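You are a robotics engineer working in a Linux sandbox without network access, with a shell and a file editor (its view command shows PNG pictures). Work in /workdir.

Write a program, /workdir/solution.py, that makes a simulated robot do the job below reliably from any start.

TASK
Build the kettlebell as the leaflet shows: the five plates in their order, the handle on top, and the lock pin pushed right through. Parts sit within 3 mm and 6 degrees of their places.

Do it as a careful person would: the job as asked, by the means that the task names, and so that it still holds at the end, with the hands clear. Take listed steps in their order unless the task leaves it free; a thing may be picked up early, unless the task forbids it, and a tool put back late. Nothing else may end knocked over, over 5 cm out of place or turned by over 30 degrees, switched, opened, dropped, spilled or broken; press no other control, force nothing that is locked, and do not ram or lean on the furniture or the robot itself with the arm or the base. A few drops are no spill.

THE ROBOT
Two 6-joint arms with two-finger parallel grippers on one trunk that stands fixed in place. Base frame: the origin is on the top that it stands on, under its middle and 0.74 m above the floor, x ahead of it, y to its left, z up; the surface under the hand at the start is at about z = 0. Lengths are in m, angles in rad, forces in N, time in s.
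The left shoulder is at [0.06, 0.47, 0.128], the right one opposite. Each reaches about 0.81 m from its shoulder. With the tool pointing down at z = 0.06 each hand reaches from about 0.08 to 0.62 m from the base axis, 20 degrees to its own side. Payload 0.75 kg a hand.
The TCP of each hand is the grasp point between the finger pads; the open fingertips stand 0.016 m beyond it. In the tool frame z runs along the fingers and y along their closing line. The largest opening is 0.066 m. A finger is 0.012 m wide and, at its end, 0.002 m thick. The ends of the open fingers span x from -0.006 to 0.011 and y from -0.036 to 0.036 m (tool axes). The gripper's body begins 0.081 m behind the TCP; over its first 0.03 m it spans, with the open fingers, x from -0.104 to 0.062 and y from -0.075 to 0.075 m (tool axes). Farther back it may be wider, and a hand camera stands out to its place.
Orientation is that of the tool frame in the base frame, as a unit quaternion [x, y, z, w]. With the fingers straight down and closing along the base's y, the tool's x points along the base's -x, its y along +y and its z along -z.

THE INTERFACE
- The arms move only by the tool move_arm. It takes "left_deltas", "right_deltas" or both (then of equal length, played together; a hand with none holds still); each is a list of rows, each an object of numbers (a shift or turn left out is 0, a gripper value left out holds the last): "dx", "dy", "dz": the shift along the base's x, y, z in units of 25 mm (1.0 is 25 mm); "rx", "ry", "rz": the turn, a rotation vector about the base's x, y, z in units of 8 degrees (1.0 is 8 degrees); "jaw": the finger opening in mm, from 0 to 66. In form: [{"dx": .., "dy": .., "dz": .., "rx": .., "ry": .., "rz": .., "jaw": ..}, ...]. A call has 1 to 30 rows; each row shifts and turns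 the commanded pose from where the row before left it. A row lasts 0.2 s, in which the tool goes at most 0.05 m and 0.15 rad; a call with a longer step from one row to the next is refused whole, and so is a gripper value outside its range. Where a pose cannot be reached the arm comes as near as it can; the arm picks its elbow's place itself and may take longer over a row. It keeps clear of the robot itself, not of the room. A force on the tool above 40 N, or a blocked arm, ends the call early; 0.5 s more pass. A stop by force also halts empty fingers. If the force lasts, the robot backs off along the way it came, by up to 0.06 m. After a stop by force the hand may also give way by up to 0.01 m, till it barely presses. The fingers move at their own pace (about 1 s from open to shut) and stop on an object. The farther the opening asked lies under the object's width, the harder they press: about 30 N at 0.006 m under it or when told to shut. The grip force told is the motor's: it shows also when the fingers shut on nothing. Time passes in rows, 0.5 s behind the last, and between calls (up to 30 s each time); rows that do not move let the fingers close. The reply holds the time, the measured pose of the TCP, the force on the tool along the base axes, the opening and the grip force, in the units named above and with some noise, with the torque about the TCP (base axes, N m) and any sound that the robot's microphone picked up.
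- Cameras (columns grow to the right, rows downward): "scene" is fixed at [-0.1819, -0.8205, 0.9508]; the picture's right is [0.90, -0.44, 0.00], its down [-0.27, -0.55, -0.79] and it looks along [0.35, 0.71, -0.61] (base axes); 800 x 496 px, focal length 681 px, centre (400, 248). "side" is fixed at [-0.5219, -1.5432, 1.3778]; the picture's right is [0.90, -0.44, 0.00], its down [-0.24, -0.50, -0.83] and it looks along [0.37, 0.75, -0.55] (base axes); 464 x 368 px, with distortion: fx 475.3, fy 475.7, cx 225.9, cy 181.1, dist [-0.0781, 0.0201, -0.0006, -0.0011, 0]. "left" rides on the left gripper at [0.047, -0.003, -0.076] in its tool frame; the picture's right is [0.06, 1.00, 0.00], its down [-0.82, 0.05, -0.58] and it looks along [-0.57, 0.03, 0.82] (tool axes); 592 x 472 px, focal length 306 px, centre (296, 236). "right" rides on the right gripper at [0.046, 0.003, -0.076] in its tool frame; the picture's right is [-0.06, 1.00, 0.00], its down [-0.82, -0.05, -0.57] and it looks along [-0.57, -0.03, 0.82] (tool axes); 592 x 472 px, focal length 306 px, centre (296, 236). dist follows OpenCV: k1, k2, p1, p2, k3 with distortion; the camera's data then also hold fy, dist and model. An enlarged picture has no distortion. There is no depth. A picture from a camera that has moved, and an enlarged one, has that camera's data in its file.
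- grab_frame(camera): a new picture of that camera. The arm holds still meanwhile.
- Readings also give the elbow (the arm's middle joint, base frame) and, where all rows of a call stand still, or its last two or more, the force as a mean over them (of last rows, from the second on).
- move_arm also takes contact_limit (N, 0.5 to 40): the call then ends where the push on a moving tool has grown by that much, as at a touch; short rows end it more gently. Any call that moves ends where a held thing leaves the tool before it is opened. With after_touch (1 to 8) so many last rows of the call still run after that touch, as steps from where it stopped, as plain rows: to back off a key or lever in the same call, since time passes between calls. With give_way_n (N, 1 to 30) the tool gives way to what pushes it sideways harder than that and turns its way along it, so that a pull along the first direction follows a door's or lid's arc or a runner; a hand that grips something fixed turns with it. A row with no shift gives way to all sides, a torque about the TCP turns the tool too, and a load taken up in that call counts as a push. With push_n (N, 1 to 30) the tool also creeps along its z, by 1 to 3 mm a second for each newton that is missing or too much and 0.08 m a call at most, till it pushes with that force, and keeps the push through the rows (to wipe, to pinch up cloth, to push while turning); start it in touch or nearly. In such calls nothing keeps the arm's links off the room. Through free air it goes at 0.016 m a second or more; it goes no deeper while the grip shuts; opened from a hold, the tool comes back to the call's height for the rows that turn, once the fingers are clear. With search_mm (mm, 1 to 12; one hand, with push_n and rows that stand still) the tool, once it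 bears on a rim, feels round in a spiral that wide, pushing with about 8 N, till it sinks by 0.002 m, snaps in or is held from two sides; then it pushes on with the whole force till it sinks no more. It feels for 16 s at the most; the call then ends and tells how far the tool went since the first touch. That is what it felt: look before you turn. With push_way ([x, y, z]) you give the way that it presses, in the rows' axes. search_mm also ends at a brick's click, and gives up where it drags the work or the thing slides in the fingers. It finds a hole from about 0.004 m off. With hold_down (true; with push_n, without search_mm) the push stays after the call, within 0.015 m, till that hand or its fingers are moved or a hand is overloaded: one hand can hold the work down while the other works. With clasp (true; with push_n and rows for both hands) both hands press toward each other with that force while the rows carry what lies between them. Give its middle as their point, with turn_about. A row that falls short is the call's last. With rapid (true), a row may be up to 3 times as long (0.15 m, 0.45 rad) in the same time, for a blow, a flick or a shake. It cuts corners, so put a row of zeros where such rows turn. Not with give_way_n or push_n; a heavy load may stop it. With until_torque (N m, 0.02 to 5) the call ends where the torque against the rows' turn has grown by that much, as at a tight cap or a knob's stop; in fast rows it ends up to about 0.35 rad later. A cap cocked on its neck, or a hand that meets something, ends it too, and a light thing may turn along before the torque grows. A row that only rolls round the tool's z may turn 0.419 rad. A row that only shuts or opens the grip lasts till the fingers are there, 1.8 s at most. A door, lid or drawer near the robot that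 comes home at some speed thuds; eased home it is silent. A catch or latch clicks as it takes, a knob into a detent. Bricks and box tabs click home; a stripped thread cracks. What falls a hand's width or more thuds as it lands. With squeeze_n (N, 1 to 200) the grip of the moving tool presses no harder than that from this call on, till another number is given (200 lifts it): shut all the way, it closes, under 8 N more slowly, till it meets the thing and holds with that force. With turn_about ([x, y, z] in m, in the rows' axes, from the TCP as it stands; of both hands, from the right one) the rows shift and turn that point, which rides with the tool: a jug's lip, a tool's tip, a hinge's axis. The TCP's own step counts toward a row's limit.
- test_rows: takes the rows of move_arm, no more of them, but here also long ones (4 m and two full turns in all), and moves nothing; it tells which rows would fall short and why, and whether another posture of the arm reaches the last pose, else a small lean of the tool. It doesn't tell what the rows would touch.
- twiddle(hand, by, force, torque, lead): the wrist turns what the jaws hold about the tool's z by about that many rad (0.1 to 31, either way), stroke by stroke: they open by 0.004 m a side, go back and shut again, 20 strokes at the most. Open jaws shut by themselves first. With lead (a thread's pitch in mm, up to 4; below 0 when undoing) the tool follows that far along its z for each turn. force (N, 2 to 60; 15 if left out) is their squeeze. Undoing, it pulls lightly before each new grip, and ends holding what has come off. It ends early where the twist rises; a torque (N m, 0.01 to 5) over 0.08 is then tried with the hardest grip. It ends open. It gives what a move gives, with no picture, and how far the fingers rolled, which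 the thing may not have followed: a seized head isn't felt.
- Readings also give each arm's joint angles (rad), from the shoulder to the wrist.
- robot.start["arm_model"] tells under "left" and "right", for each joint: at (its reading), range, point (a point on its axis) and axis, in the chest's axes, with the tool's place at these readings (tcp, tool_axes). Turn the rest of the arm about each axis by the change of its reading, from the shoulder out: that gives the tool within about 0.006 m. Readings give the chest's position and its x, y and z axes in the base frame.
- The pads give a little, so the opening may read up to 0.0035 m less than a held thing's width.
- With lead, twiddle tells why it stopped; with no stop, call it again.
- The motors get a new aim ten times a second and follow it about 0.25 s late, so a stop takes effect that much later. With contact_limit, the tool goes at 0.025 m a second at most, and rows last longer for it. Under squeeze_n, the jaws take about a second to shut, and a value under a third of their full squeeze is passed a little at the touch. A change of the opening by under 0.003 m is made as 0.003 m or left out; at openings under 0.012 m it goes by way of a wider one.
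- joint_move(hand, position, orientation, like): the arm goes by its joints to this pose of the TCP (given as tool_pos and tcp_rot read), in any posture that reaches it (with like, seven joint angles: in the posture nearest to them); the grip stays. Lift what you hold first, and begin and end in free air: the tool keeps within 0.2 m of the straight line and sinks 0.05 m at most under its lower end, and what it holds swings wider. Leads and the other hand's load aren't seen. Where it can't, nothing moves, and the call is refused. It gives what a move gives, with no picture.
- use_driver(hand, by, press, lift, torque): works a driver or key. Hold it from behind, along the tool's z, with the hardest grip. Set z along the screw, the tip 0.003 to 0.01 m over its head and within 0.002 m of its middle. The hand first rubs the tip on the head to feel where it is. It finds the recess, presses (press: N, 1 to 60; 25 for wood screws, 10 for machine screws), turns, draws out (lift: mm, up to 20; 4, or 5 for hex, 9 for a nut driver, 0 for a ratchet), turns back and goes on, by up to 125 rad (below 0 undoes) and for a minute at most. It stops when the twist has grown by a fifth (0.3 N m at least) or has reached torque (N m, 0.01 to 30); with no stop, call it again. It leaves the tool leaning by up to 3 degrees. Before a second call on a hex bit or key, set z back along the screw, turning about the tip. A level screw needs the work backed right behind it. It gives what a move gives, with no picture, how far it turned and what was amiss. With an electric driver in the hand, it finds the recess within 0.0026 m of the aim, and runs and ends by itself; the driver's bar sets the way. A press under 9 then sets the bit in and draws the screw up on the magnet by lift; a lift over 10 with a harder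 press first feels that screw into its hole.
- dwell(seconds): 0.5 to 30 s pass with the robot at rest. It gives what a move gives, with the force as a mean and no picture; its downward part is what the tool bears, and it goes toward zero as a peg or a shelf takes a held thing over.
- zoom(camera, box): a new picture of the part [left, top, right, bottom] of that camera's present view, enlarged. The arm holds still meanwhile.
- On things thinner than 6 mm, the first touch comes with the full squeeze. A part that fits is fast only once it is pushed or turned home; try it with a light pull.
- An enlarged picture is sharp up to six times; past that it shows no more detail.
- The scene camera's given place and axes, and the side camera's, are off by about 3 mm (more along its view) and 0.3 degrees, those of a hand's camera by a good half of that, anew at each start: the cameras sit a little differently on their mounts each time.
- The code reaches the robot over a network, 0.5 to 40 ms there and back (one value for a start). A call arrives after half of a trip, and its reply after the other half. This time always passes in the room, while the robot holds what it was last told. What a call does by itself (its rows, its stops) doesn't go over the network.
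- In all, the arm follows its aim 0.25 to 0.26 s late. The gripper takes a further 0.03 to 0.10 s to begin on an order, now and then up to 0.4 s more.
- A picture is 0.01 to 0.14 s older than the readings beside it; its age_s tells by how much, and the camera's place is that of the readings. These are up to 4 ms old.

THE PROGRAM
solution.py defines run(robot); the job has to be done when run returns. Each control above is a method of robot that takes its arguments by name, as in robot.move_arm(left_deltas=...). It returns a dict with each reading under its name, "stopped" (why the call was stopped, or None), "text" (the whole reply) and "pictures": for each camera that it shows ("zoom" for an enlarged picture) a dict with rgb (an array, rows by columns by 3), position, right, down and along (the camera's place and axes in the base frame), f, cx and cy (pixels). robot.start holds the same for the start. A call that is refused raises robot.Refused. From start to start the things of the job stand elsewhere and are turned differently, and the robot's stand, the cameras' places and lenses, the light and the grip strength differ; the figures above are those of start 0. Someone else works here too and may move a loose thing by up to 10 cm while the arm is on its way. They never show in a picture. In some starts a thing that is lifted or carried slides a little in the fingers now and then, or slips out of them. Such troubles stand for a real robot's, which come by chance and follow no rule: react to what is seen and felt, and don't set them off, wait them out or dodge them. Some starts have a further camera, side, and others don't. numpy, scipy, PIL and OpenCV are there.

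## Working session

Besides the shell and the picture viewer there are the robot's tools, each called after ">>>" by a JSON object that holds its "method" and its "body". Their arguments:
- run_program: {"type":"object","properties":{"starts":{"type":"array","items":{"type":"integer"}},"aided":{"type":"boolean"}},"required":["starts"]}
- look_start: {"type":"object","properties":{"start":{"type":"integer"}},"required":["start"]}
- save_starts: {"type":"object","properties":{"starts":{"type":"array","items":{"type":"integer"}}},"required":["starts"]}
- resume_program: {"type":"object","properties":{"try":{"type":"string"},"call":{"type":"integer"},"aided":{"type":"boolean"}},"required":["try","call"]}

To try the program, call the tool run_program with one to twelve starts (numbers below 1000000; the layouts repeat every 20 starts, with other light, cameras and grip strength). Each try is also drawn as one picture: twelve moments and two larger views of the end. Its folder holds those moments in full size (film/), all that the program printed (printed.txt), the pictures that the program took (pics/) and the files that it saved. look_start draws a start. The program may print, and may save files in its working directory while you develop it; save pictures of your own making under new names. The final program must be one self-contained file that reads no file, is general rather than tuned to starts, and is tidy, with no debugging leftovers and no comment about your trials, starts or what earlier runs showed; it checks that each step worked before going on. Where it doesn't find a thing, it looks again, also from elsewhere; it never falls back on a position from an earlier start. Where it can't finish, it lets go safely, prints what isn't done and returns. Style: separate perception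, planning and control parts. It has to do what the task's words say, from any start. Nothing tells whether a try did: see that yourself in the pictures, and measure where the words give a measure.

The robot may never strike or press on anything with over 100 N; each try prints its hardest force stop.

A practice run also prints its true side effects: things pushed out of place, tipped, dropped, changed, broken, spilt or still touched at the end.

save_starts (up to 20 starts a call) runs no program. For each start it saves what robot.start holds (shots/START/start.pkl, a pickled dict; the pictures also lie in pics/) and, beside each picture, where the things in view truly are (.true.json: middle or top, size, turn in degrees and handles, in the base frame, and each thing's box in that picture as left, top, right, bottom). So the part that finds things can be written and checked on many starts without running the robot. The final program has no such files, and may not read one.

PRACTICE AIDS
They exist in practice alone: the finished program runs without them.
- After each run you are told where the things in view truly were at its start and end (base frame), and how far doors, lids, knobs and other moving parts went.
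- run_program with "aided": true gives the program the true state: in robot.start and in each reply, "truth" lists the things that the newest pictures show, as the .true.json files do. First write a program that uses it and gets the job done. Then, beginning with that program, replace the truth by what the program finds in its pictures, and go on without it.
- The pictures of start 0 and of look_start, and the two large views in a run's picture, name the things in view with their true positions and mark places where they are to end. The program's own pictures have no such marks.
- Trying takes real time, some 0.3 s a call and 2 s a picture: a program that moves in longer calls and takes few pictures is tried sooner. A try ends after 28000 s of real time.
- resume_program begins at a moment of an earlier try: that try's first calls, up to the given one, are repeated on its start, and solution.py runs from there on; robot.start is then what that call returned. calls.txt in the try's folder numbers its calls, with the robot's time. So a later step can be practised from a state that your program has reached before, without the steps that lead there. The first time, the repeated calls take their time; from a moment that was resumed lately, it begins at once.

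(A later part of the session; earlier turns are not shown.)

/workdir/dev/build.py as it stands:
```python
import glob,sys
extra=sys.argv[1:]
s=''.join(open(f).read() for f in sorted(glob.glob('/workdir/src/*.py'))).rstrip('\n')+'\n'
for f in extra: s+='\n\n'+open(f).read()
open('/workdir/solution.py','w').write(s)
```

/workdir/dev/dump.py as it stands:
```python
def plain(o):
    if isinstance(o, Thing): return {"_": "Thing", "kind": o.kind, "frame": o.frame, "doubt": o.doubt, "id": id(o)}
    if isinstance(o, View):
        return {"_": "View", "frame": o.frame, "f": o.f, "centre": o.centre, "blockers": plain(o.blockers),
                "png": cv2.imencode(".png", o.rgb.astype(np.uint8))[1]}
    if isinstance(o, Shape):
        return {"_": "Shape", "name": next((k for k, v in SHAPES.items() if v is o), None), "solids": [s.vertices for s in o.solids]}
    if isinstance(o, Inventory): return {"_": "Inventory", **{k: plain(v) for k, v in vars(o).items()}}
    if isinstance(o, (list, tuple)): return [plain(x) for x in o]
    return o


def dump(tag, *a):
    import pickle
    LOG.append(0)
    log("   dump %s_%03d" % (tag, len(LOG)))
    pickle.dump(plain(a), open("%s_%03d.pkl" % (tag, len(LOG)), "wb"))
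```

```bash
cd /workdir; for s in 13 16; do echo == $s; grep -n "SETBACK\|recover\|inspect \|sweep\|STEP\|plan \|FORCED\|hover " runs/026_start$s/out.txt | sed -n '/STEP 5/,$p' | sed 's/array//g; s/np.float64//g; s/  */ /g' | cut -c1-230 | head -60; done
```

```text
== 13
590:STEP 5 handle
591: plan right 0.65 source [367. -94.4 0.2 -0.4 0. 0.2] grasp [ -2.5 0. 109.3 0. 150. 0. ] seat [240.8 78.5 87. 0. 0. 90. ] pull None
593: hover (([-0.7, -3.5, -2.5, 0. , -0.5, 0.1]), 1.0, 66)
597: hover (([-0.5, 0.2, 0.7, -0. , 0.5, -0.1]), 1.0, 86)
602: hover (([-1.4, 0.4, 0.1, 0.2, 0.3, -0. ]), 1.0, 92)
607:FORCED DROP travel handle [324.4 -62. 151. -2.6 6. 23.7]
610:SETBACK: the handle part slipped out of the right hand.
645: recover [240.8 78.5 0. 0. 0. 90. ] [(([ 308.9, -154. , 41.6, 74.9, -59.1, -50.6]), (5.0))]
646: plan right 1.82 source [ 308.9 -154. 41.6 -64.8 -82.1 86. ] grasp [ 2.5 -3.8 107.2 20.5 -132.3 -76.4] seat [240.8 78.5 87. -0. -0. -90. ] pull None
648: hover (([-0.2, -0.2, -4. , -1. , -8.9, -1.5]), 0.96, 175)
652: hover (([ 0.2, -0.4, 0.3, -0.3, 0.1, -0.6]), 0.93, 162)
657: hover (([-0.7, 0.1, 0.2, 0.2, -0. , 0.5]), 0.84, 150)
697:STEP 6 pin
698: plan right 0.59 source [ 212.7 -250.8 16.8 0. -13.4 0.6] grasp [-19.1 0. 8.5 0. 160. 0. ] seat [212.8 78.5 101. 15. -0. -0. ] pull None
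700: hover None
701:SETBACK: the pin part isn't where it was.
772: recover [240.8 78.5 0. 0. 0. 90. ] [(([ 212.7, -250.8, 16.8, 0. , -13.4, 0.6]), (inf))]
774: inspect pin [ 212.7 -250.8 16.8 0. -13.4 0.6] [(([ 108.6, -367.6, 13.4, 4.8, 8.1, -43. ]), (5.0))]
775:SETBACK: no hand can take the pin part as it lies.
846: recover [240.8 78.5 0. 0. 0. 90. ] [(([ 108.6, -367.6, 13.4, 4.8, 8.1, -43. ]), (inf))]
848: inspect pin [ 108.6 -367.6 13.4 4.8 8.1 -43. ] [(([ 112.2, -367. , 11. , 0.8, 1.2, -39.9]), (5.0))]
849:SETBACK: no hand can take the pin part as it lies.
920: recover [240.8 78.5 0. 0. 0. 90. ] [(([ 112.2, -367. , 11. , 0.8, 1.2, -39.9]), (inf))]
922: inspect pin [ 112.2 -367. 11. 0.8 1.2 -39.9] [(([ 111.8, -366.9, 11. , 1.2, 0.8, -40. ]), (5.0))]
923:SETBACK: no hand can take the pin part as it lies.
994: recover [240.8 78.5 0. 0. 0. 90. ] [(([ 111.8, -366.9, 11. , 1.2, 0.8, -40. ]), (inf))]
996: inspect pin [ 111.8 -366.9 11. 1.2 0.8 -40. ] [(([ 112.4, -367.5, 12.5, 1.9, 8.2, -40. ]), (5.0))]
997:SETBACK: no hand can take the pin part as it lies.
1068: recover [240.8 78.5 0. 0. 0. 90. ] [(([ 112.4, -367.5, 12.5, 1.9, 8.2, -40. ]), (inf))]
1070: inspect pin [ 112.4 -367.5 12.5 1.9 8.2 -40. ] [(([ 111.5, -367.2, 11. , 2. , 2.9, -40.1]), (5.0))]
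1071:SETBACK: no hand can take the pin part as it lies.
1142: recover [240.8 78.5 0. 0. 0. 90. ] [(([ 111.5, -367.2, 11. , 2. , 2.9, -40.1]), (inf))]
1144: inspect pin [ 111.5 -367.2 11. 2. 2.9 -40.1] [(([ 112.2, -367.4, 11.4, 1.1, 7.3, -39.8]), (5.0))]
1145:SETBACK: no hand can take the pin part as it lies.
1216: recover [240.8 78.5 0. 0. 0. 90. ] [(([ 112.2, -367.4, 11.4, 1.1, 7.3, -39.8]), (inf))]
1218: inspect pin [ 112.2 -367.4 11.4 1.1 7.3 -39.8] [(([ 105.1, -360.9, 44.7, 43.3, 29.6, -49.2]), (4.0))]
1219: plan right 0.95 source [ 105.1 -360.9 44.7 -25.5 52.5 -20.7] grasp [ -21.8 0. 6.9 -169.1 0. -61.6] seat [320. 0. 11.3 -5.5 5.5 89.9] pull None
1221: hover None
1222:SETBACK: the pin part isn't where it was.
1293: recover [240.8 78.5 0. 0. 0. 90. ] [(([ 105.1, -360.9, 44.7, 43.3, 29.6, -49.2]), (inf))]
1295: inspect pin [ 105.1 -360.9 44.7 43.3 29.6 -49.2] []
1297: sweep [('pin', ([ 100. , -344.4, 34.5, 13.6, 19.8, -57.4]))]
1299: inspect pin [ 100. -344.4 34.5 13.6 19.8 -57.4] [(([ 110.8, -365.6, 12.2, 2.1, 7.8, -41.4]), (5.0))]
1300:SETBACK: no hand can take the pin part as it lies.
1371: recover [240.8 78.5 0. 0. 0. 90. ] [(([ 110.8, -365.6, 12.2, 2.1, 7.8, -41.4]), (inf))]
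1373: inspect pin [ 110.8 -365.6 12.2 2.1 7.8 -41.4] [(([ 112.4, -367.4, 11.4, 3.1, 6.6, -39.9]), (5.0))]
1374:SETBACK: no hand can take the pin part as it lies.
1445: recover [240.8 78.5 0. 0. 0. 90. ] [(([ 112.4, -367.4, 11.4, 3.1, 6.6, -39.9]), (inf))]
1447: inspect pin [ 112.4 -367.4 11.4 3.1 6.6 -39.9] [(([ 111.2, -366.7, 11.1, 3.1, 6.3, -40.1]), (5.0))]
1448:SETBACK: no hand can take the pin part as it lies.
1519: recover [240.8 78.5 0. 0. 0. 90. ] [(([ 111.2, -366.7, 11.1, 3.1, 6.3, -40.1]), (inf))]
1521: inspect pin [ 111.2 -366.7 11.1 3.1 6.3 -40.1] [(([ 111.9, -367.3, 11.4, 1.1, 7.4, -39.8]), (5.0))]
1522:SETBACK: no hand can take the pin part as it lies.
== 16
362:STEP 5 handle
363: plan left 0.94 source [432.3 -58.4 0.3 -0.3 -0.2 -22.3] grasp [ -2.5 1.5 109.1 -7. 148. -26.1] seat [292.1 83. 87. 0. 0. -89.7] pull None
365: hover (([-1.5, -3. , -2.3, -0.4, 0.1, 0.5]), 1.0, 83)
369: hover (([ 0.5, 1.7, -0.6, 0.8, -0.3, -0. ]), 1.0, 93)
374: hover (([-1.1, 0.2, 0.8, -0.1, 0.2, -0.1]), 1.0, 105)
379:FORCED DROP travel handle [339.1 64. 170.3 6.7 4.6 -62.6]
382:SETBACK: the handle part slipped out of the left hand.
417: recover [292.1 83. 0. 0. 0. 90.3] []
419: sweep []
421: sweep []
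423: sweep []
425: sweep []
427: sweep []
429: sweep []
431: sweep [('handle', ([285.9, 72.5, 32.1, 86. , 16.5, 29.3]))]
433: inspect handle [285.9 72.5 32.1 86. 16.5 29.3] []
435: sweep []
437: sweep []
439: sweep []
441: sweep []
443: sweep [('handle', ([ 155.5, -520. , 60.1, 38.9, -119.5, -82.7]))]
444:SETBACK: no hand can take the handle part as it lies.
479: recover [292.1 83. 0. 0. 0. 90.3] [(([ 155.5, -520. , 60.1, 38.9, -119.5, -82.7]), (inf))]
481: inspect handle [ 155.5 -520. 60.1 38.9 -119.5 -82.7] []
483: sweep []
485: sweep []
487: sweep [('handle', ([298.5, 89.9, 13.3, -4.6, 17.2, 90.6]))]
488: plan left 0.28 source [298.5 89.9 13.3 -17.1 -4.5 -88.2] grasp [ 0. 0. 110. 0. 180. 0.] seat [292.1 83. 87. 0. 0. 90.3] pull None
490: hover None
491:SETBACK: the handle part isn't where it was.
526: recover [292.1 83. 0. 0. 0. 90.3] [(([298.5, 89.9, 13.3, -4.6, 17.2, 90.6]), (inf))]
528: inspect handle [298.5 89.9 13.3 -4.6 17.2 90.6] []
530: sweep []
532: sweep [('handle', ([304.7, 48.4, 67.1, 120. , 17.8, 9.3]))]
533:SETBACK: no hand can take the handle part as it lies.
568: recover [292.1 83. 0. 0. 0. 90.3] [(([304.7, 48.4, 67.1, 120. , 17.8, 9.3]), (inf))]
570: inspect handle [304.7 48.4 67.1 120. 17.8 9.3] []
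572: sweep []
574: sweep [('handle', ([303.8, 45.7, 68.2, 120.8, 18.3, 10.6]))]
575:SETBACK: no hand can take the handle part as it lies.
610: recover [292.1 83. 0. 0. 0. 90.3] [(([303.8, 45.7, 68.2, 120.8, 18.3, 10.6]), (inf))]
612: inspect handle [303.8 45.7 68.2 120.8 18.3 10.6] []
614: sweep []
616: sweep []
618: sweep []
620: sweep []
622: sweep []
624: sweep []
626: sweep []
628: sweep []
630: sweep []
632: sweep []
634: sweep []
636: sweep []
638: sweep []
640: sweep []
641:SETBACK: the handle part is nowhere to be seen.
676: recover [292.1 83. 0. 0. 0. 90.3] [(([365.4, -12.2, 38.2, 103.5, 12.3, 9.4]), (10.0))]
678: inspect handle [365.4 -12.2 38.2 103.5 12.3 9.4] []
680: sweep []
```

View /workdir/runs/026_start13/film.png

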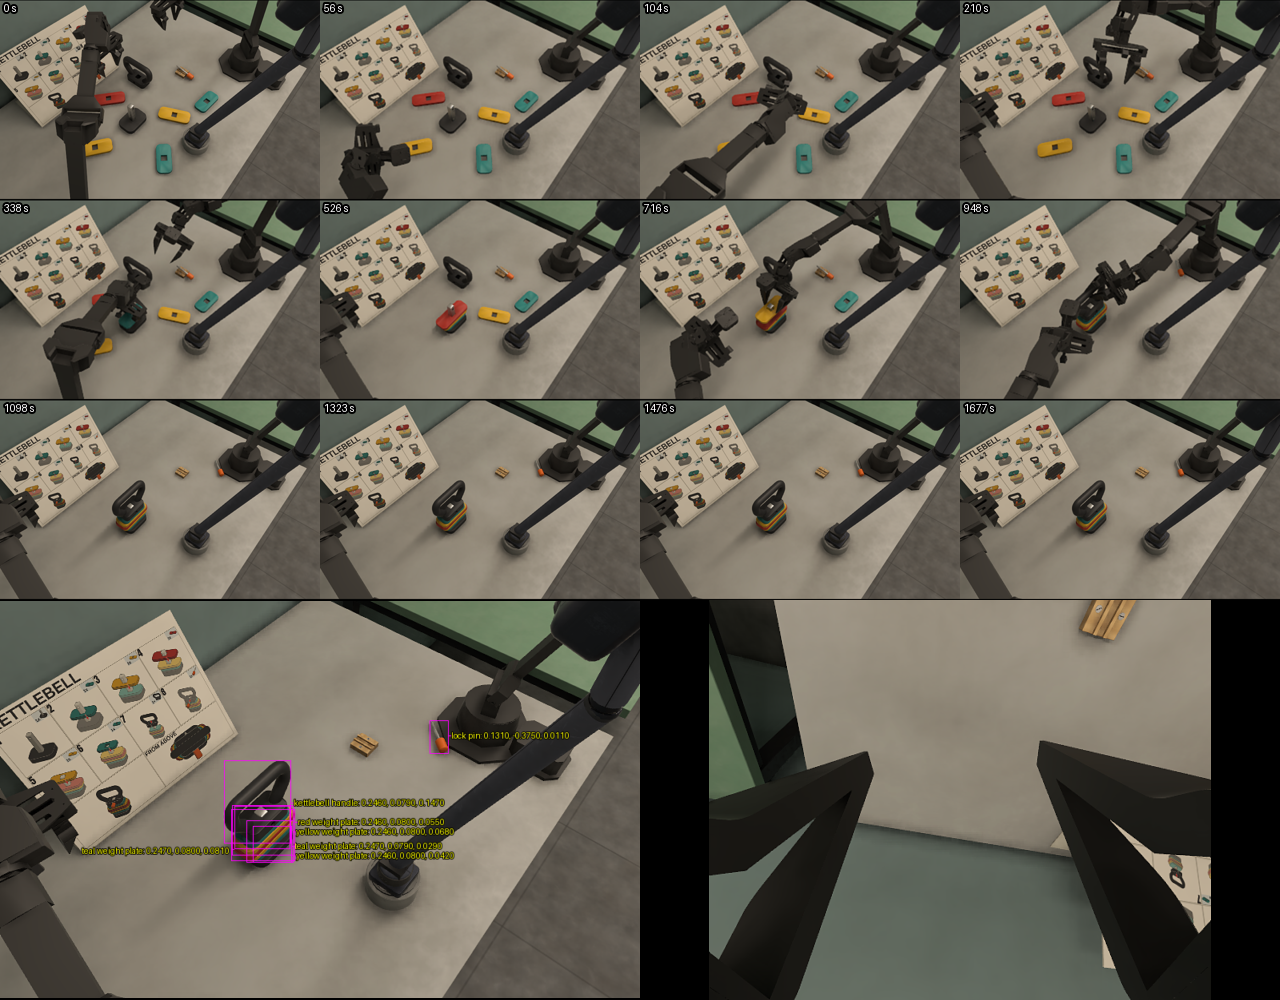

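View /workdir/runs/026_start16/film.png

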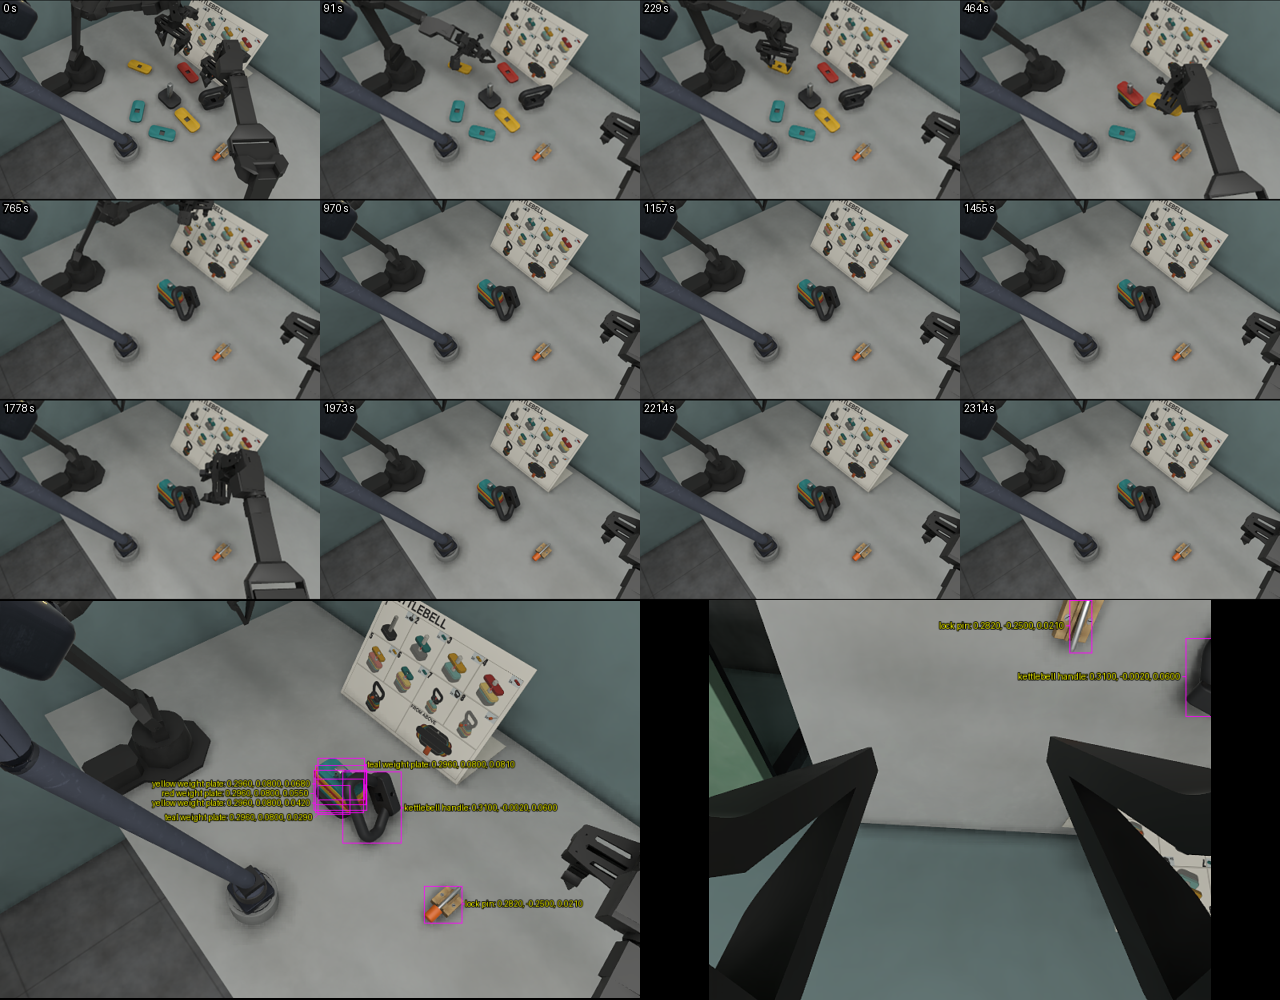

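```bash
cd /workdir; rm -rf /tmp/src_027; cp -r src /tmp/src_027; python3 dev/build.py dev/dump.py; df -h /workdir | tail -1; du -sh runs
```

```text
/dev/vda        252G  4.1G   78G   5% /
2.2G	runs
```

>>> {"method": "run_program", "body": {"starts": [101,102,103,105,106,108,109,111,114,117,119,100]}}

```text
start 101: the program ran to its end; ended at 1027 s after 465 calls; force stops 0; side effects: none; picture: runs/027_start101/film.png
truly, at the start (base frame, m): teal weight plate middle [0.213, 0.098, 0.007], turned -65.0 degrees; yellow weight plate middle [0.348, -0.2, 0.007], turned 94.0 degrees; red weight plate middle [0.515, 0.216, 0.007], turned 89.0 degrees; yellow weight plate middle [0.374, 0.191, 0.007], turned -69.0 degrees; teal weight plate middle [0.198, -0.103, 0.007], turned 179.0 degrees; kettlebell handle middle [0.478, -0.337, 0.06], turned 92.0 degrees; lock pin middle [0.332, -0.35, 0.021], turned -90.0 degrees; kettlebell base middle [0.346, -0.02, 0.058], turned -90.0 degrees; leaflet middle [0.68, 0.057, 0.133], turned -94.0 degrees
truly, at the end (base frame, m): teal weight plate middle [0.346, -0.021, 0.081], turned 90.0 degrees; yellow weight plate middle [0.346, -0.02, 0.042], turned -90.0 degrees; red weight plate middle [0.347, -0.021, 0.055], turned 90.0 degrees; yellow weight plate middle [0.346, -0.021, 0.068], turned 90.0 degrees; teal weight plate middle [0.346, -0.02, 0.029], turned 90.0 degrees; kettlebell handle middle [0.346, -0.02, 0.147], turned 88.0 degrees; lock pin middle [0.335, -0.02, 0.101], turned -91.0 degrees
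Setback: the teal part slipped out of the right hand.
The kettlebell is built.

start 102: the program ran to its end; ended at 831 s after 393 calls; force stops 0; side effects: none; picture: runs/027_start102/film.png
truly, at the start (base frame, m): teal weight plate middle [0.047, 0.135, 0.007], turned 100.0 degrees; yellow weight plate middle [0.303, -0.211, 0.007], turned -75.0 degrees; red weight plate middle [0.399, 0.073, 0.007], turned 100.0 degrees; yellow weight plate middle [0.303, 0.221, 0.007], turned -86.0 degrees; teal weight plate middle [0.177, -0.099, 0.007], turned 57.0 degrees; kettlebell handle middle [0.459, -0.111, 0.06], turned 59.0 degrees; lock pin middle [0.282, -0.35, 0.021], turned -90.0 degrees; kettlebell base middle [0.296, -0.02, 0.058], turned -90.0 degrees; leaflet middle [0.645, 0.04, 0.133], turned -90.0 degrees
truly, at the end (base frame, m): teal weight plate middle [0.296, -0.021, 0.081], turned 90.0 degrees; yellow weight plate middle [0.296, -0.02, 0.042], turned -90.0 degrees; red weight plate middle [0.296, -0.02, 0.055], turned 90.0 degrees; yellow weight plate middle [0.296, -0.021, 0.068], turned 90.0 degrees; teal weight plate middle [0.296, -0.02, 0.029], turned 90.0 degrees; kettlebell handle middle [0.296, -0.021, 0.147], turned 89.0 degrees; lock pin middle [0.285, -0.02, 0.101], turned -91.0 degrees
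Setback: the yellow part isn't where it was.
The kettlebell is built.

start 103: the program ran to its end; ended at 823 s after 382 calls; force stops 0; side effects: none; picture: runs/027_start103/film.png
truly, at the start (base frame, m): teal weight plate middle [0.183, 0.021, 0.007], turned 170.0 degrees; yellow weight plate middle [0.34, -0.155, 0.007], turned -84.0 degrees; red weight plate middle [0.492, 0.275, 0.007], turned -152.0 degrees; yellow weight plate middle [0.343, 0.248, 0.007], turned -89.0 degrees; teal weight plate middle [0.226, -0.14, 0.007], turned -83.0 degrees; kettlebell handle middle [0.523, -0.21, 0.06], turned 150.0 degrees; lock pin middle [0.332, -0.3, 0.021], turned -90.0 degrees; kettlebell base middle [0.346, 0.03, 0.058], turned -90.0 degrees; leaflet middle [0.68, 0.107, 0.133], turned -90.0 degrees
truly, at the end (base frame, m): teal weight plate middle [0.346, 0.03, 0.029], turned 90.0 degrees; yellow weight plate middle [0.347, 0.03, 0.068], turned 90.0 degrees; red weight plate middle [0.346, 0.029, 0.055], turned 90.0 degrees; yellow weight plate middle [0.347, 0.029, 0.042], turned 90.0 degrees; teal weight plate middle [0.347, 0.03, 0.081], turned 90.0 degrees; kettlebell handle middle [0.346, 0.031, 0.147], turned -92.0 degrees; lock pin middle [0.335, 0.031, 0.101], turned -92.0 degrees
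The kettlebell is built.

start 105: the program ran to its end; ended at 800 s after 379 calls; force stops 0; side effects: none; picture: runs/027_start105/film.png
truly, at the start (base frame, m): teal weight plate middle [0.226, 0.264, 0.007], turned 117.0 degrees; yellow weight plate middle [0.264, -0.17, 0.007], turned 21.0 degrees; red weight plate middle [0.389, 0.098, 0.007], turned 82.0 degrees; yellow weight plate middle [0.376, 0.272, 0.007], turned -78.0 degrees; teal weight plate middle [0.116, 0.055, 0.007], turned -116.0 degrees; kettlebell handle middle [0.502, -0.188, 0.06], turned -13.0 degrees; lock pin middle [0.282, -0.25, 0.021], turned -90.0 degrees; kettlebell base middle [0.296, 0.08, 0.058], turned -90.0 degrees; leaflet middle [0.6, 0.199, 0.133], turned -90.0 degrees
truly, at the end (base frame, m): teal weight plate middle [0.296, 0.08, 0.081], turned 90.0 degrees; yellow weight plate middle [0.296, 0.08, 0.068], turned -90.0 degrees; red weight plate middle [0.297, 0.079, 0.055], turned 90.0 degrees; yellow weight plate middle [0.296, 0.079, 0.042], turned -90.0 degrees; teal weight plate middle [0.296, 0.08, 0.029], turned -90.0 degrees; kettlebell handle middle [0.296, 0.08, 0.147], turned 89.0 degrees; lock pin middle [0.285, 0.08, 0.101], turned -90.0 degrees; leaflet middle [0.6, 0.199, 0.133], turned -90.0 degrees; kettlebell base middle [0.296, 0.08, 0.058], turned -90.0 degrees
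The kettlebell is built.

start 106: the program ran to its end; ended at 820 s after 389 calls; force stops 0; side effects: none; picture: runs/027_start106/film.png
truly, at the start (base frame, m): teal weight plate middle [0.145, 0.083, 0.007], turned -13.0 degrees; yellow weight plate middle [0.3, -0.118, 0.007], turned -125.0 degrees; red weight plate middle [0.466, 0.195, 0.007], turned 87.0 degrees; yellow weight plate middle [0.329, 0.255, 0.007], turned 49.0 degrees; teal weight plate middle [0.117, -0.118, 0.007], turned 51.0 degrees; kettlebell handle middle [0.424, -0.128, 0.06], turned 94.0 degrees; lock pin middle [0.282, -0.3, 0.021], turned -90.0 degrees; kettlebell base middle [0.296, 0.03, 0.058], turned -90.0 degrees; leaflet middle [0.643, 0.119, 0.133], turned -87.0 degrees
truly, at the end (base frame, m): teal weight plate middle [0.296, 0.029, 0.029], turned 90.0 degrees; yellow weight plate middle [0.296, 0.03, 0.068], turned 90.0 degrees; red weight plate middle [0.296, 0.029, 0.055], turned 90.0 degrees; yellow weight plate middle [0.296, 0.029, 0.042], turned 90.0 degrees; teal weight plate middle [0.296, 0.03, 0.081], turned -90.0 degrees; kettlebell handle middle [0.297, 0.03, 0.147], turned 90.0 degrees; lock pin middle [0.285, 0.03, 0.101], turned -90.0 degrees
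The kettlebell is built.

start 108: the program ran to its end; ended at 1026 s after 436 calls; force stops 0; side effects: none; picture: runs/027_start108/film.png
truly, at the start (base frame, m): teal weight plate middle [0.133, 0.197, 0.007], turned 25.0 degrees; yellow weight plate middle [0.26, -0.093, 0.007], turned -112.0 degrees; red weight plate middle [0.357, 0.208, 0.007], turned 165.0 degrees; yellow weight plate middle [0.28, 0.341, 0.007], turned 109.0 degrees; teal weight plate middle [0.13, -0.116, 0.007], turned 74.0 degrees; kettlebell handle middle [0.415, -0.127, 0.06], turned 171.0 degrees; lock pin middle [0.232, -0.25, 0.021], turned -90.0 degrees; kettlebell base middle [0.246, 0.08, 0.058], turned -90.0 degrees; leaflet middle [0.562, 0.187, 0.133], turned -89.0 degrees
truly, at the end (base frame, m): teal weight plate middle [0.247, 0.08, 0.029], turned 90.0 degrees; yellow weight plate middle [0.246, 0.081, 0.068], turned 90.0 degrees; red weight plate middle [0.247, 0.08, 0.055], turned 90.0 degrees; yellow weight plate middle [0.246, 0.08, 0.042], turned 90.0 degrees; teal weight plate middle [0.246, 0.081, 0.081], turned -90.0 degrees; kettlebell handle middle [0.246, 0.081, 0.147], turned -90.0 degrees; lock pin middle [0.235, 0.081, 0.101], turned -90.0 degrees; leaflet middle [0.562, 0.187, 0.133], turned -89.0 degrees; kettlebell base middle [0.246, 0.08, 0.058], turned -90.0 degrees
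Setback: the teal part isn't where it was.
Setback: the teal part slipped out of the left hand.
Setback: the yellow part slipped out of the left hand.
The kettlebell is built.

start 109: the program ran to its end; ended at 809 s after 379 calls; force stops 0; side effects: none; picture: runs/027_start109/film.png
truly, at the start (base frame, m): teal weight plate middle [0.095, 0.227, 0.007], turned 102.0 degrees; yellow weight plate middle [0.325, -0.065, 0.007], turned -96.0 degrees; red weight plate middle [0.467, 0.298, 0.007], turned -9.0 degrees; yellow weight plate middle [0.306, 0.368, 0.007], turned -98.0 degrees; teal weight plate middle [0.141, -0.041, 0.007], turned 146.0 degrees; kettlebell handle middle [0.487, -0.126, 0.06], turned 87.0 degrees; lock pin middle [0.332, -0.2, 0.021], turned -90.0 degrees; kettlebell base middle [0.346, 0.13, 0.058], turned -90.0 degrees; leaflet middle [0.663, 0.261, 0.133], turned -88.0 degrees
truly, at the end (base frame, m): teal weight plate middle [0.346, 0.13, 0.029], turned 90.0 degrees; yellow weight plate middle [0.346, 0.13, 0.068], turned -90.0 degrees; red weight plate middle [0.346, 0.13, 0.055], turned -90.0 degrees; yellow weight plate middle [0.347, 0.13, 0.042], turned -90.0 degrees; teal weight plate middle [0.346, 0.13, 0.081], turned 90.0 degrees; kettlebell handle middle [0.346, 0.13, 0.147], turned 87.0 degrees; lock pin middle [0.335, 0.131, 0.101], turned -91.0 degrees; kettlebell base middle [0.346, 0.13, 0.058], turned -90.0 degrees
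The kettlebell is built.

start 111: the program ran to its end; ended at 1113 s after 520 calls; force stops 0; side effects: none; picture: runs/027_start111/film.png
truly, at the start (base frame, m): teal weight plate middle [0.133, 0.201, 0.007], turned -82.0 degrees; yellow weight plate middle [0.337, -0.064, 0.007], turned -104.0 degrees; red weight plate middle [0.481, 0.24, 0.007], turned 85.0 degrees; yellow weight plate middle [0.362, 0.28, 0.007], turned -113.0 degrees; teal weight plate middle [0.137, -0.01, 0.007], turned 150.0 degrees; kettlebell handle middle [0.537, -0.128, 0.06], turned 135.0 degrees; lock pin middle [0.332, -0.2, 0.021], turned -90.0 degrees; kettlebell base middle [0.346, 0.13, 0.058], turned -90.0 degrees; leaflet middle [0.662, 0.293, 0.133], turned -89.0 degrees
truly, at the end (base frame, m): teal weight plate middle [0.346, 0.13, 0.081], turned -91.0 degrees; yellow weight plate middle [0.345, 0.131, 0.068], turned -91.0 degrees; red weight plate middle [0.346, 0.13, 0.055], turned 89.0 degrees; yellow weight plate middle [0.346, 0.13, 0.042], turned -91.0 degrees; teal weight plate middle [0.346, 0.13, 0.029], turned -91.0 degrees; kettlebell handle middle [0.346, 0.131, 0.147], turned -94.0 degrees; lock pin middle [0.334, 0.131, 0.101], turned -92.0 degrees; kettlebell base middle [0.346, 0.13, 0.058], turned -91.0 degrees
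Setback: the yellow part isn't where it was.
Setback: the handle part doesn't go on.
The kettlebell is built.

start 114: the program ran to its end; ended at 1413 s after 592 calls; force stops 0; side effects: none; picture: runs/027_start114/film.png
truly, at the start (base frame, m): teal weight plate middle [0.215, 0.184, 0.007], turned 123.0 degrees; yellow weight plate middle [0.48, -0.115, 0.007], turned 165.0 degrees; red weight plate middle [0.467, 0.164, 0.007], turned 122.0 degrees; yellow weight plate middle [0.266, 0.406, 0.007], turned -20.0 degrees; teal weight plate middle [0.307, -0.099, 0.007], turned 1.0 degrees; kettlebell handle middle [0.424, 0.007, 0.06], turned -173.0 degrees; lock pin middle [0.332, -0.2, 0.021], turned -90.0 degrees; kettlebell base middle [0.346, 0.13, 0.058], turned -90.0 degrees; leaflet middle [0.689, 0.2, 0.133], turned -91.0 degrees
truly, at the end (base frame, m): teal weight plate middle [0.346, 0.129, 0.029], turned 90.0 degrees; yellow weight plate middle [0.346, 0.13, 0.068], turned -90.0 degrees; red weight plate middle [0.346, 0.13, 0.055], turned 90.0 degrees; yellow weight plate middle [0.346, 0.129, 0.042], turned -90.0 degrees; teal weight plate middle [0.346, 0.129, 0.081], turned 90.0 degrees; kettlebell handle middle [0.346, 0.131, 0.147], turned -91.0 degrees; lock pin middle [0.335, 0.13, 0.101], turned -90.0 degrees; kettlebell base middle [0.346, 0.13, 0.058], turned -90.0 degrees
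Setback: the teal part isn't where it was.
Setback: the teal part slipped out of the left hand.
Setback: the yellow part slipped out of the right hand.
Setback: the yellow part slipped out of the right hand.
Setback: the yellow part slipped out of the right hand.
The kettlebell is built.

start 117: the program ran to its end; ended at 866 s after 406 calls; force stops 0; side effects: none; picture: runs/027_start117/film.png
truly, at the start (base frame, m): teal weight plate middle [0.075, 0.178, 0.007], turned 75.0 degrees; yellow weight plate middle [0.25, -0.156, 0.007], turned -103.0 degrees; red weight plate middle [0.42, 0.198, 0.007], turned -142.0 degrees; yellow weight plate middle [0.264, 0.272, 0.007], turned 81.0 degrees; teal weight plate middle [0.133, -0.122, 0.007], turned -99.0 degrees; kettlebell handle middle [0.411, -0.015, 0.06], turned 91.0 degrees; lock pin middle [0.282, -0.3, 0.021], turned -90.0 degrees; kettlebell base middle [0.296, 0.03, 0.058], turned -90.0 degrees; leaflet middle [0.621, -0.015, 0.133], turned -88.0 degrees
truly, at the end (base frame, m): teal weight plate middle [0.296, 0.029, 0.029], turned 90.0 degrees; yellow weight plate middle [0.297, 0.03, 0.068], turned 90.0 degrees; red weight plate middle [0.297, 0.029, 0.055], turned -90.0 degrees; yellow weight plate middle [0.296, 0.03, 0.042], turned 90.0 degrees; teal weight plate middle [0.296, 0.03, 0.081], turned 90.0 degrees; kettlebell handle middle [0.296, 0.029, 0.147], turned 90.0 degrees; lock pin middle [0.285, 0.03, 0.101], turned -90.0 degrees
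Setback: the yellow part isn't where it was.
The kettlebell is built.

start 119: the program ran to its end; ended at 885 s after 382 calls; force stops 0; side effects: none; picture: runs/027_start119/film.png
truly, at the start (base frame, m): teal weight plate middle [0.139, 0.268, 0.007], turned -87.0 degrees; yellow weight plate middle [0.291, -0.154, 0.007], turned -100.0 degrees; red weight plate middle [0.483, 0.286, 0.007], turned 56.0 degrees; yellow weight plate middle [0.324, 0.237, 0.007], turned 40.0 degrees; teal weight plate middle [0.114, -0.079, 0.007], turned -80.0 degrees; kettlebell handle middle [0.501, -0.077, 0.06], turned 91.0 degrees; lock pin middle [0.332, -0.3, 0.021], turned -90.0 degrees; kettlebell base middle [0.346, 0.03, 0.058], turned -90.0 degrees; leaflet middle [0.688, 0.036, 0.133], turned -94.0 degrees
truly, at the end (base frame, m): teal weight plate middle [0.347, 0.03, 0.029], turned -90.0 degrees; yellow weight plate middle [0.346, 0.03, 0.068], turned -91.0 degrees; red weight plate middle [0.346, 0.029, 0.055], turned -90.0 degrees; yellow weight plate middle [0.347, 0.029, 0.042], turned 90.0 degrees; teal weight plate middle [0.347, 0.029, 0.081], turned -90.0 degrees; kettlebell handle middle [0.346, 0.03, 0.147], turned 88.0 degrees; lock pin middle [0.335, 0.031, 0.101], turned -91.0 degrees
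Setback: the yellow part isn't where it was.
The kettlebell is built.

start 100: the program ran to its end; ended at 871 s after 407 calls; force stops 0; side effects: none; picture: runs/027_start100/film.png
truly, at the start (base frame, m): teal weight plate middle [0.207, 0.142, 0.007], turned -44.0 degrees; yellow weight plate middle [0.327, -0.07, 0.007], turned -118.0 degrees; red weight plate middle [0.49, 0.383, 0.007], turned -165.0 degrees; yellow weight plate middle [0.229, 0.351, 0.007], turned 178.0 degrees; teal weight plate middle [0.165, 0.0, 0.007], turned 24.0 degrees; kettlebell handle middle [0.477, -0.054, 0.06], turned -100.0 degrees; lock pin middle [0.332, -0.2, 0.021], turned -90.0 degrees; kettlebell base middle [0.346, 0.13, 0.058], turned -90.0 degrees; leaflet middle [0.694, 0.15, 0.133], turned -89.0 degrees
truly, at the end (base frame, m): teal weight plate middle [0.346, 0.13, 0.081], turned -90.0 degrees; yellow weight plate middle [0.346, 0.13, 0.068], turned -90.0 degrees; red weight plate middle [0.347, 0.13, 0.055], turned 90.0 degrees; yellow weight plate middle [0.346, 0.13, 0.042], turned 90.0 degrees; teal weight plate middle [0.346, 0.13, 0.029], turned 90.0 degrees; kettlebell handle middle [0.346, 0.131, 0.147], turned -92.0 degrees; lock pin middle [0.335, 0.131, 0.101], turned -92.0 degrees; kettlebell base middle [0.346, 0.13, 0.058], turned -90.0 degrees
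The kettlebell is built.
```

```bash
cd /workdir; cat > dev/brief.sh <<'EOF'
#!/bin/bash
grep -n "$2" runs/$1/out.txt | sed 's/array//g; s/np.float64//g; s/  */ /g' | cut -c1-${3:-200}
EOF
chmod +x dev/brief.sh; for s in 027_start101 027_start108 027_start114 025_start12 025_start7; do echo == $s; dev/brief.sh $s "SETBACK\|STEP\|gauge\|STOP\|TEXT" 110 | awk '/gauge/{n=split($0,a,/[][ ]+/); m=0; for(i=3;i<=5;i++){v=a[i]<0?-a[i]:a[i]; if(v>m)m=v}; r=0; for(i=6;i<=8;i++){v=a[i]<0?-a[i]:a[i]; if(v>r)r=v}; if(m<2.5&&r<4)next} /TEXT/{next} {print}'; done
```

```text
== 027_start101
4:STEP 0 teal
18: STOP right 359.3 stopped in row 5 (right hand): the held thing left the tool; the commanded pose is now th
20:SETBACK: the teal part slipped out of the right hand.
199:STEP 1 yellow
222: gauge [ 1.8 7.6 -16.1 5.1 -2.3 0.1]
229: gauge [-2.8 -6.1 17.6 -5.3 2.2 -0.5]
255:STEP 2 red
280: gauge [-0.1 0. -6.9 0.9 0.2 0. ]
368: gauge [-0. 1.4 -0. 8.9 0.3 -0.1]
379: gauge [-0. 1.2 -3.2 3.2 -0.1 -0. ]
402:STEP 3 yellow
455:STEP 4 teal
507:STEP 5 handle
560:STEP 6 pin
== 027_start108
4:STEP 0 teal
8:SETBACK: the teal part isn't where it was.
126: STOP left 356.2 stopped in row 13 (left hand): the held thing left the tool; the commanded pose is now th
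129:SETBACK: the teal part slipped out of the left hand.
287:STEP 1 yellow
303: STOP left 515.5 stopped in row 5 (left hand): the held thing left the tool; the commanded pose is now the
305:SETBACK: the yellow part slipped out of the left hand.
449:STEP 2 red
504:STEP 3 yellow
558:STEP 4 teal
581: gauge [-0. 0.2 -3.5 2. 0. -0. ]
609:STEP 5 handle
664:STEP 6 pin
== 027_start114
2:STEP 0 teal
6:SETBACK: the teal part isn't where it was.
121: STOP left 392.1 stopped in row 5 (left hand): the held thing left the tool; the commanded pose is now the
123:SETBACK: the teal part slipped out of the left hand.
302:STEP 1 yellow
361:STEP 2 red
419:STEP 3 yellow
433: STOP right 725.8 stopped in row 5 (right hand): the held thing left the tool; the commanded pose is now t
435:SETBACK: the yellow part slipped out of the right hand.
519: STOP right 819.7 stopped in row 6 (right hand): the held thing left the tool; the commanded pose is now t
521:SETBACK: the yellow part slipped out of the right hand.
602: STOP right 910.6 stopped in row 5 (right hand): the held thing left the tool; the commanded pose is now t
604:SETBACK: the yellow part slipped out of the right hand.
761:STEP 4 teal
847:STEP 5 handle
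870: gauge [-0.4 2.5 -7.6 0.6 1.9 0.1]
897:STEP 6 pin
922: gauge [-2.5 1.4 -0.8 2. -0.1 -0. ]
== 025_start12
5:STEP 0 teal
63:STEP 1 yellow
88: gauge [-0.3 -0.5 -3.5 0.9 0.2 0.4]
135: STOP left 383.8 stopped in row 8 (left hand): the held thing left the tool; the commanded pose is now the
137:SETBACK: the yellow part slipped out of the left hand.
232:SETBACK: the yellow part isn't where it was.
370: gauge [ 0.1 0.2 -3.7 0.2 -0.1 0. ]
403:STEP 2 red
417: STOP left 669.6 stopped in row 5 (left hand): the held thing left the tool; the commanded pose is now the
419:SETBACK: the red part slipped out of the left hand.
515: STOP left 763.2 stopped in row 5 (left hand): the held thing left the tool; the commanded pose is now the
517:SETBACK: the red part slipped out of the left hand.
622: gauge [-0.5 -1.1 -3.4 1. 0.2 0.3]
655:STEP 3 yellow
687: STOP left 971.4 stopped in row 21 (left hand): the held thing left the tool; the commanded pose is now th
689:SETBACK: the yellow part slipped out of the left hand.
758:SETBACK: no hand can take the yellow part as it lies.
896:STEP 4 teal
913: STOP left 1273.6 stopped in row 9 (left hand): the held thing left the tool; the commanded pose is now th
915:SETBACK: the teal part slipped out of the left hand.
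1013:STEP 5 handle
1070:STEP 6 pin
1089:SETBACK: the right arm finds no free way.
1136: gauge [-3.2 -0.8 0.2 -0.3 1.3 0. ]
== 025_start7
5:STEP 0 teal
9:SETBACK: the teal part isn't where it was.
200:STEP 1 yellow
256:STEP 2 red
312:SETBACK: the red part doesn't sit right.
388:STEP 3 yellow
465:STEP 4 teal
538:STEP 5 handle
563: gauge [ 2.8 0.6 1.7 1.6 -1.3 -0.4]
592:STEP 6 pin
637: gauge [-1.6 -0.1 -3.6 -1.2 8.8 -1.2]
```

```bash
cd /workdir; dev/brief.sh 027_start111 "" 170 | sed -n '/STEP 5/,/STEP 6/p' | grep -v "dump\|TEXT\|  at\|anchor\| sight " | head -120
```

```text
438:STEP 5 handle
440: inspect handle [ 543.1 -131.3 0.1 0.2 -0. 134.2] [(([ 539.3, -130.1, 0.1, -0.1, -0.1, 134.3]), (4.0))]
441: plan right 2.38 source [ 539.3 -130.1 0.1 -0.1 -0.1 134.3] grasp [ 4.3 0.9 107.3 -12.1 -118.6 20.9] seat [349.7 128.3 87. -0. -0. -90.2] pull None
443: hover (([ 0.4, -0.4, -1.1, 0.2, 0. , 0.1]), 0.99, 69)
444: down 45 [-1.7 0.2 -2.2 -0.6 0.4 0.2] [ 6.4 10.7 -0.6]
445: down 28 [-0.6 -1.7 -0.9 -0.2 0. -0.1] [-2.4 -2.4 2.3]
447: hover (([ 0.7, -0.4, -0.7, -0.1, -0. , -0.1]), 1.0, 71)
448: down 14 [ 0. -0.5 -1.7 -0.2 0.2 -0.1] [-5.6 -6.8 1.3]
449: down 5 [-1. 0.1 -1.5 -0.2 0.3 0.4] [1.8 3. 2.5]
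450: down 0 [ 0.4 -0.3 2. 0.2 -0.2 -0.2] [-7.6 -9.4 0.3]
452: hover (([-0.5, 0.5, 0.5, -0. , 0.1, 0. ]), 1.0, 65)
453: grip 0.0245 [-6.2 -7.3 -0.1]
456: gauge [-0. -0.2 -0.1 -0.7 0.3 -0.2]
463: gauge [10. 19.6 1. 10.6 -5.1 -4. ]
464: in 45 16 [17.1 14.7 4. 9. -5.7 -5.6] [-2.4 -1.8 -3.4] 0.0245
471: gauge [ 0.4 0.1 0.5 0.1 -0. -0. ]
472: in 46 17 [16. 13.1 4. 8.5 -5.3 -5.6] [-10.1 -10.9 -7.2] 0.0245
479: gauge [-0.1 -0.1 0.1 -0. 0. -0. ]
480: in 48 19 [16. 12.9 4. 8.4 -5.3 -5.5] [ -9.4 -11.6 -8.5] 0.0245
487: gauge [-0.2 0.2 -0.2 0.2 -0. 0. ]
488: in 51 22 [16.8 14.2 4. 8.5 -5.3 -5.6] [ -9.7 -12.2 -9.1] 0.0245
495: gauge [ 0.1 -0.1 -0. -0.1 -0. -0. ]
496: in 49 20 [17.5 12.1 4. 8.6 -5.1 -5.7] [ 4.3 4.4 -0.9] 0.0245
503: gauge [-0.3 -0.2 0.2 0. 0.1 0. ]
504: in 48 19 [15.8 12.4 4. 8.3 -4.9 -5.7] [-8.3 -9.3 -8.1] 0.0245
511: gauge [ 0.3 0.3 0.1 0. -0.1 -0. ]
512: in 52 23 [18.1 12.4 4. 8.4 -4.9 -5.8] [-10. -12.5 -8.2] 0.0245
513:SETBACK: the handle part doesn't go on.
514: kettlebell 1 [(([ 0.3, -0.4, -0.2, -0. , -0.3, 0.7]), 0.76, 103), (([ 0.3, -0.4, -0.2, -0. , -0.3, 0.7]), 0.76, 103), (([-26.8, -26.3, -0.3, 0.1, -0. , -89.9]), 0.26
515: kettlebell 1 [(([ 0.2, -0.1, -0. , -0.1, 0.1, -0.7]), 0.76, 203), (([ 0.2, -0.1, -0. , -0.1, 0.1, -0.7]), 0.76, 203), (([ 0.3, 23.6, -0.5, -0.3, 0.2, -1.2]), 0.36, 1
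518: gauge [ 0.5 -0.2 -0.6 -0.2 -0.2 -0. ]
519: in 40 40 [-4.2 -2.6 -4.7 -0.8 0.6 0.6] [-1.6 -6.8 -4.8] 0.0245
520: in 36 36 [-0.4 -0.7 -1.4 -0.1 0.1 0.1] [-1.6 -6.7 -3.3] 0.0245
521: in 32 32 [-0.6 1. 0.9 0.4 0.1 0.2] [ 1.6 0.7 -1. ] 0.0245
522: in 28 28 [-0.4 -1.2 -2.7 -0.6 0. 0.3] [ 0.4 -1.3 -2.2] 0.0245
523: in 24 24 [-0.1 -0.4 -0.2 -0.3 0. -0. ] [-0.2 0.5 -1.1] 0.0245
524: in 20 20 [ 0.3 1.6 1.3 0.4 0.2 -0.3] [-0.9 1.5 -0.5] 0.0245
525: in 16 16 [-0.3 0.6 1.1 0.1 -0.1 0.3] [ 0.6 1.5 -1.1] 0.0245
526: in 12 12 [-0.9 -0.9 1. 0.1 -0. 0.3] [ 1.3 1.3 -0.3] 0.0245
527: in 8 8 [-0.5 -2. -2.9 -0.6 -0.1 0.2] [-1.4 -4.5 -2.3] 0.0245
528: in 4 4 [-0.4 1. 0.3 0.3 0.1 -0.1] [-1.5 -1.4 -0.9] 0.0245
531: gauge [ 0.6 0.3 -0.4 0.1 -0.4 -0.4]
532: in 0 0 [ 0.1 0.3 0.1 0.2 -0.3 -0.7] [-1.4 -0.2 1.4] 0.0245
533: in -4 -4 [ 2.2 1.5 3.6 0.4 -0.7 0.3] [-2. 2.5 7.2] 0.0245
535: inspect handle [ 352.3 1.5 -0.4 1.1 0.6 -179.7] [(([350.7, 1.8, 0.2, -0.3, -0.1, 179.9]), (4.0))]
536: plan left 0.38 source [350.7 1.8 0.2 -0.3 -0.1 179.9] grasp [ 0. -1.7 109.7 0. 177.3 31.3] seat [349.7 128.3 87. -0. -0. -90.2] pull None
538: hover (([-0.7, -3.2, -0.5, -1.6, 1.7, -0.7]), 0.93, 85)
539: down 45 [ 0.3 0. -1.8 0. -0.4 -0.1] [ 0. -1. 2.8]
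540: down 28 [-2.1 2.2 -4.7 0.6 0.9 -0. ] [-1.8 3.3 1.5]
542: hover (([-0.6, 0.1, -0.9, 0.3, -0.6, 0.2]), 0.99, 88)
543: down 14 [-0.3 1.3 -0.9 -0.1 0.6 -0.3] [0. 1.2 1.5]
544: down 5 [-1.8 0.7 -1.2 0.4 -0.3 -0.1] [-0.8 0.8 0.6]
545: down 0 [ 0.3 0.4 -1.8 0.2 0. 0.3] [-5.8 7.5 -0.5]
547: hover (([-0.1, 1.6, -0.1, 0.9, -0.6, 0.3]), 1.0, 94)
548: grip 0.0239 [-4.6 5.3 0.9]
551: gauge [-0.1 -0.2 -0.3 0.7 0.4 -0.3]
558: gauge [-0.2 2.2 2.2 1.1 -0.2 0.6]
559: in 58 29 [-2.9 -1.1 1.6 -0.1 0.1 0.2] [ 2.5 -5.3 -0.7] 0.0239
560: in 54 25 [ 1.9 2.1 -0.7 0.3 -0.3 -0.3] [ 1.8 -2.2 -0.8] 0.0239
561: in 50 21 [ 0.6 -0.2 -1. 0.1 -0.2 -0.3] [ 1.2 -1.8 -0.6] 0.0239
562: in 46 17 [-0.3 -0.3 1.8 -0. 0. 0.1] [-0.1 -1.9 -0.8] 0.0239
563: in 42 13 [ 0.8 1.2 -1.3 0. 0.1 0.1] [ 2.5 -4.4 -0.2] 0.0239
564: in 38 9 [ 1.3 0.3 2.2 -0.1 -0.1 0.1] [ 3.1 -3.3 -0.3] 0.0239
565: in 34 5 [ 0.9 -0.9 -0.4 -0.3 -0.1 0.2] [ 1.9 -2.4 -1. ] 0.0239
572: gauge [-0.3 -0.4 0.3 0.1 -0.2 0. ]
573: in 30 1 [-0.6 -0.5 1.2 0. -0.1 -0.2] [-0.6 2.3 -3.7] 0.0239
574: in 26 -3 [ 0.4 -0.2 1.3 -0.1 -0. -0. ] [ 0.4 -0.7 0.4] 0.0239
575: in 22 -7 [-0.2 0.8 1.2 0.1 0.1 0. ] [ 1.4 -0.8 -0.8] 0.0239
576: in 18 -11 [-0.4 0.6 1.7 0.1 -0. -0. ] [ 0.3 -1.1 -0.8] 0.0239
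577: in 14 -15 [-0.1 1. 1.7 0.2 0. -0.1] [-1.4 0. -0.5] 0.0239
578: in 10 -19 [-0.4 0.8 1.4 0.1 -0. -0. ] [ 0.3 -0.9 -0.5] 0.0239
579: in 6 -23 [-0.4 1.1 1.7 0.1 -0. -0.1] [ 1.4 -1.6 -0.8] 0.0239
580: in 2 -27 [-0.4 1. 2.5 0.1 -0. 0. ] [ 1. -2. 0.] 0.0239
581: in -2 -31 [ 0.2 0.2 2.9 0.1 -0.1 -0.2] [ 0.4 -1.7 2.5] 0.0239
582: in -6 -35 [ 1.1 0. 6.7 0.1 -0.5 -0.1] [-2.1 -0.8 13.2] 0.0239
589: SEATED handle [ 1.9 2.5 -0.9 0.3 -0.1 0.4]
590:STEP 6 pin
```

```bash
cd /workdir; sed -n 95,125p runs/027_start114/calls.txt | cut -c1-260; for d in runs/027_* runs/026_* runs/025_*; do echo $d $(grep -c "left the tool" $d/out.txt) $(grep "grip " $d/out.txt | awk '{printf "%.1f ", $2*1000}'); done
```

```text
95 403.2 s move_arm
96 403.3 s grab_frame
97 410.9 s move_arm
98 412.2 s move_arm
99 412.2 s grab_frame
100 417.9 s move_arm
101 427.0 s move_arm
102 430.1 s move_arm
103 430.1 s grab_frame
104 445.0 s move_arm
105 448.1 s move_arm
106 455.9 s move_arm
107 458.0 s move_arm
108 458.0 s grab_frame
109 459.5 s move_arm
110 460.8 s move_arm
111 460.8 s grab_frame
112 462.1 s move_arm
113 463.0 s move_arm
114 463.7 s move_arm
115 463.7 s grab_frame
116 465.3 s move_arm
117 466.9 s move_arm
118 466.9 s grab_frame
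119 476.7 s move_arm
120 480.0 s move_arm
121 488.5 s move_arm
122 489.2 s move_arm
123 489.2 s grab_frame
124 489.3 s zoom
125 490.5 s move_arm
runs/027_start100 0 55.8 55.8 55.8 55.8 55.8 55.8 24.3 20.4
runs/027_start101 1 55.7 55.7 55.7 55.7 55.7 55.7 23.9 20.3
runs/027_start102 0 55.9 55.9 55.9 55.9 55.9 22.8 20.7
runs/027_start103 0 55.6 55.6 55.6 55.6 55.6 24.4 20.4
runs/027_start105 0 55.9 55.9 55.9 55.9 55.9 23.6 20.5
runs/027_start106 0 55.9 55.9 55.9 55.9 55.9 24.1 20.4
runs/027_start108 2 55.7 55.7 55.7 55.7 55.7 55.7 55.7 24.0 20.5
runs/027_start109 0 55.8 55.8 55.8 55.8 55.8 24.5 20.4
runs/027_start111 0 55.8 55.8 55.8 55.8 55.8 55.8 24.5 23.9 20.5
runs/027_start114 4 55.7 55.7 55.7 55.7 55.7 55.7 55.7 55.7 55.7 55.7 55.7 24.4 20.3
runs/027_start117 0 55.8 55.8 55.8 55.8 55.8 21.5 20.7
runs/027_start119 0 55.7 55.7 55.7 55.7 55.7 24.3 20.5
runs/026_start10 0 55.6 55.6 55.6 55.6 55.6 55.6 24.5 20.3 20.2
runs/026_start13 0 55.7 55.7 55.7 55.7 55.7 55.7 55.7 24.0 24.4
runs/026_start16 0 55.8 55.8 55.8 55.8 55.8 24.1
runs/026_start18 0 55.9 55.9 55.9 55.9 55.9 55.9 24.4 20.4 20.4
runs/025_start0 0 55.7 55.7 55.7 55.7 55.7 55.7 24.3 20.5
runs/025_start12 5 55.7 55.7 55.7 55.7 55.7 55.7 56.3 55.7 56.3 55.7 55.7 55.7 24.4 20.4 20.7
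runs/025_start7 0 55.6 55.6 55.8 55.8 55.6 24.1 20.4
```

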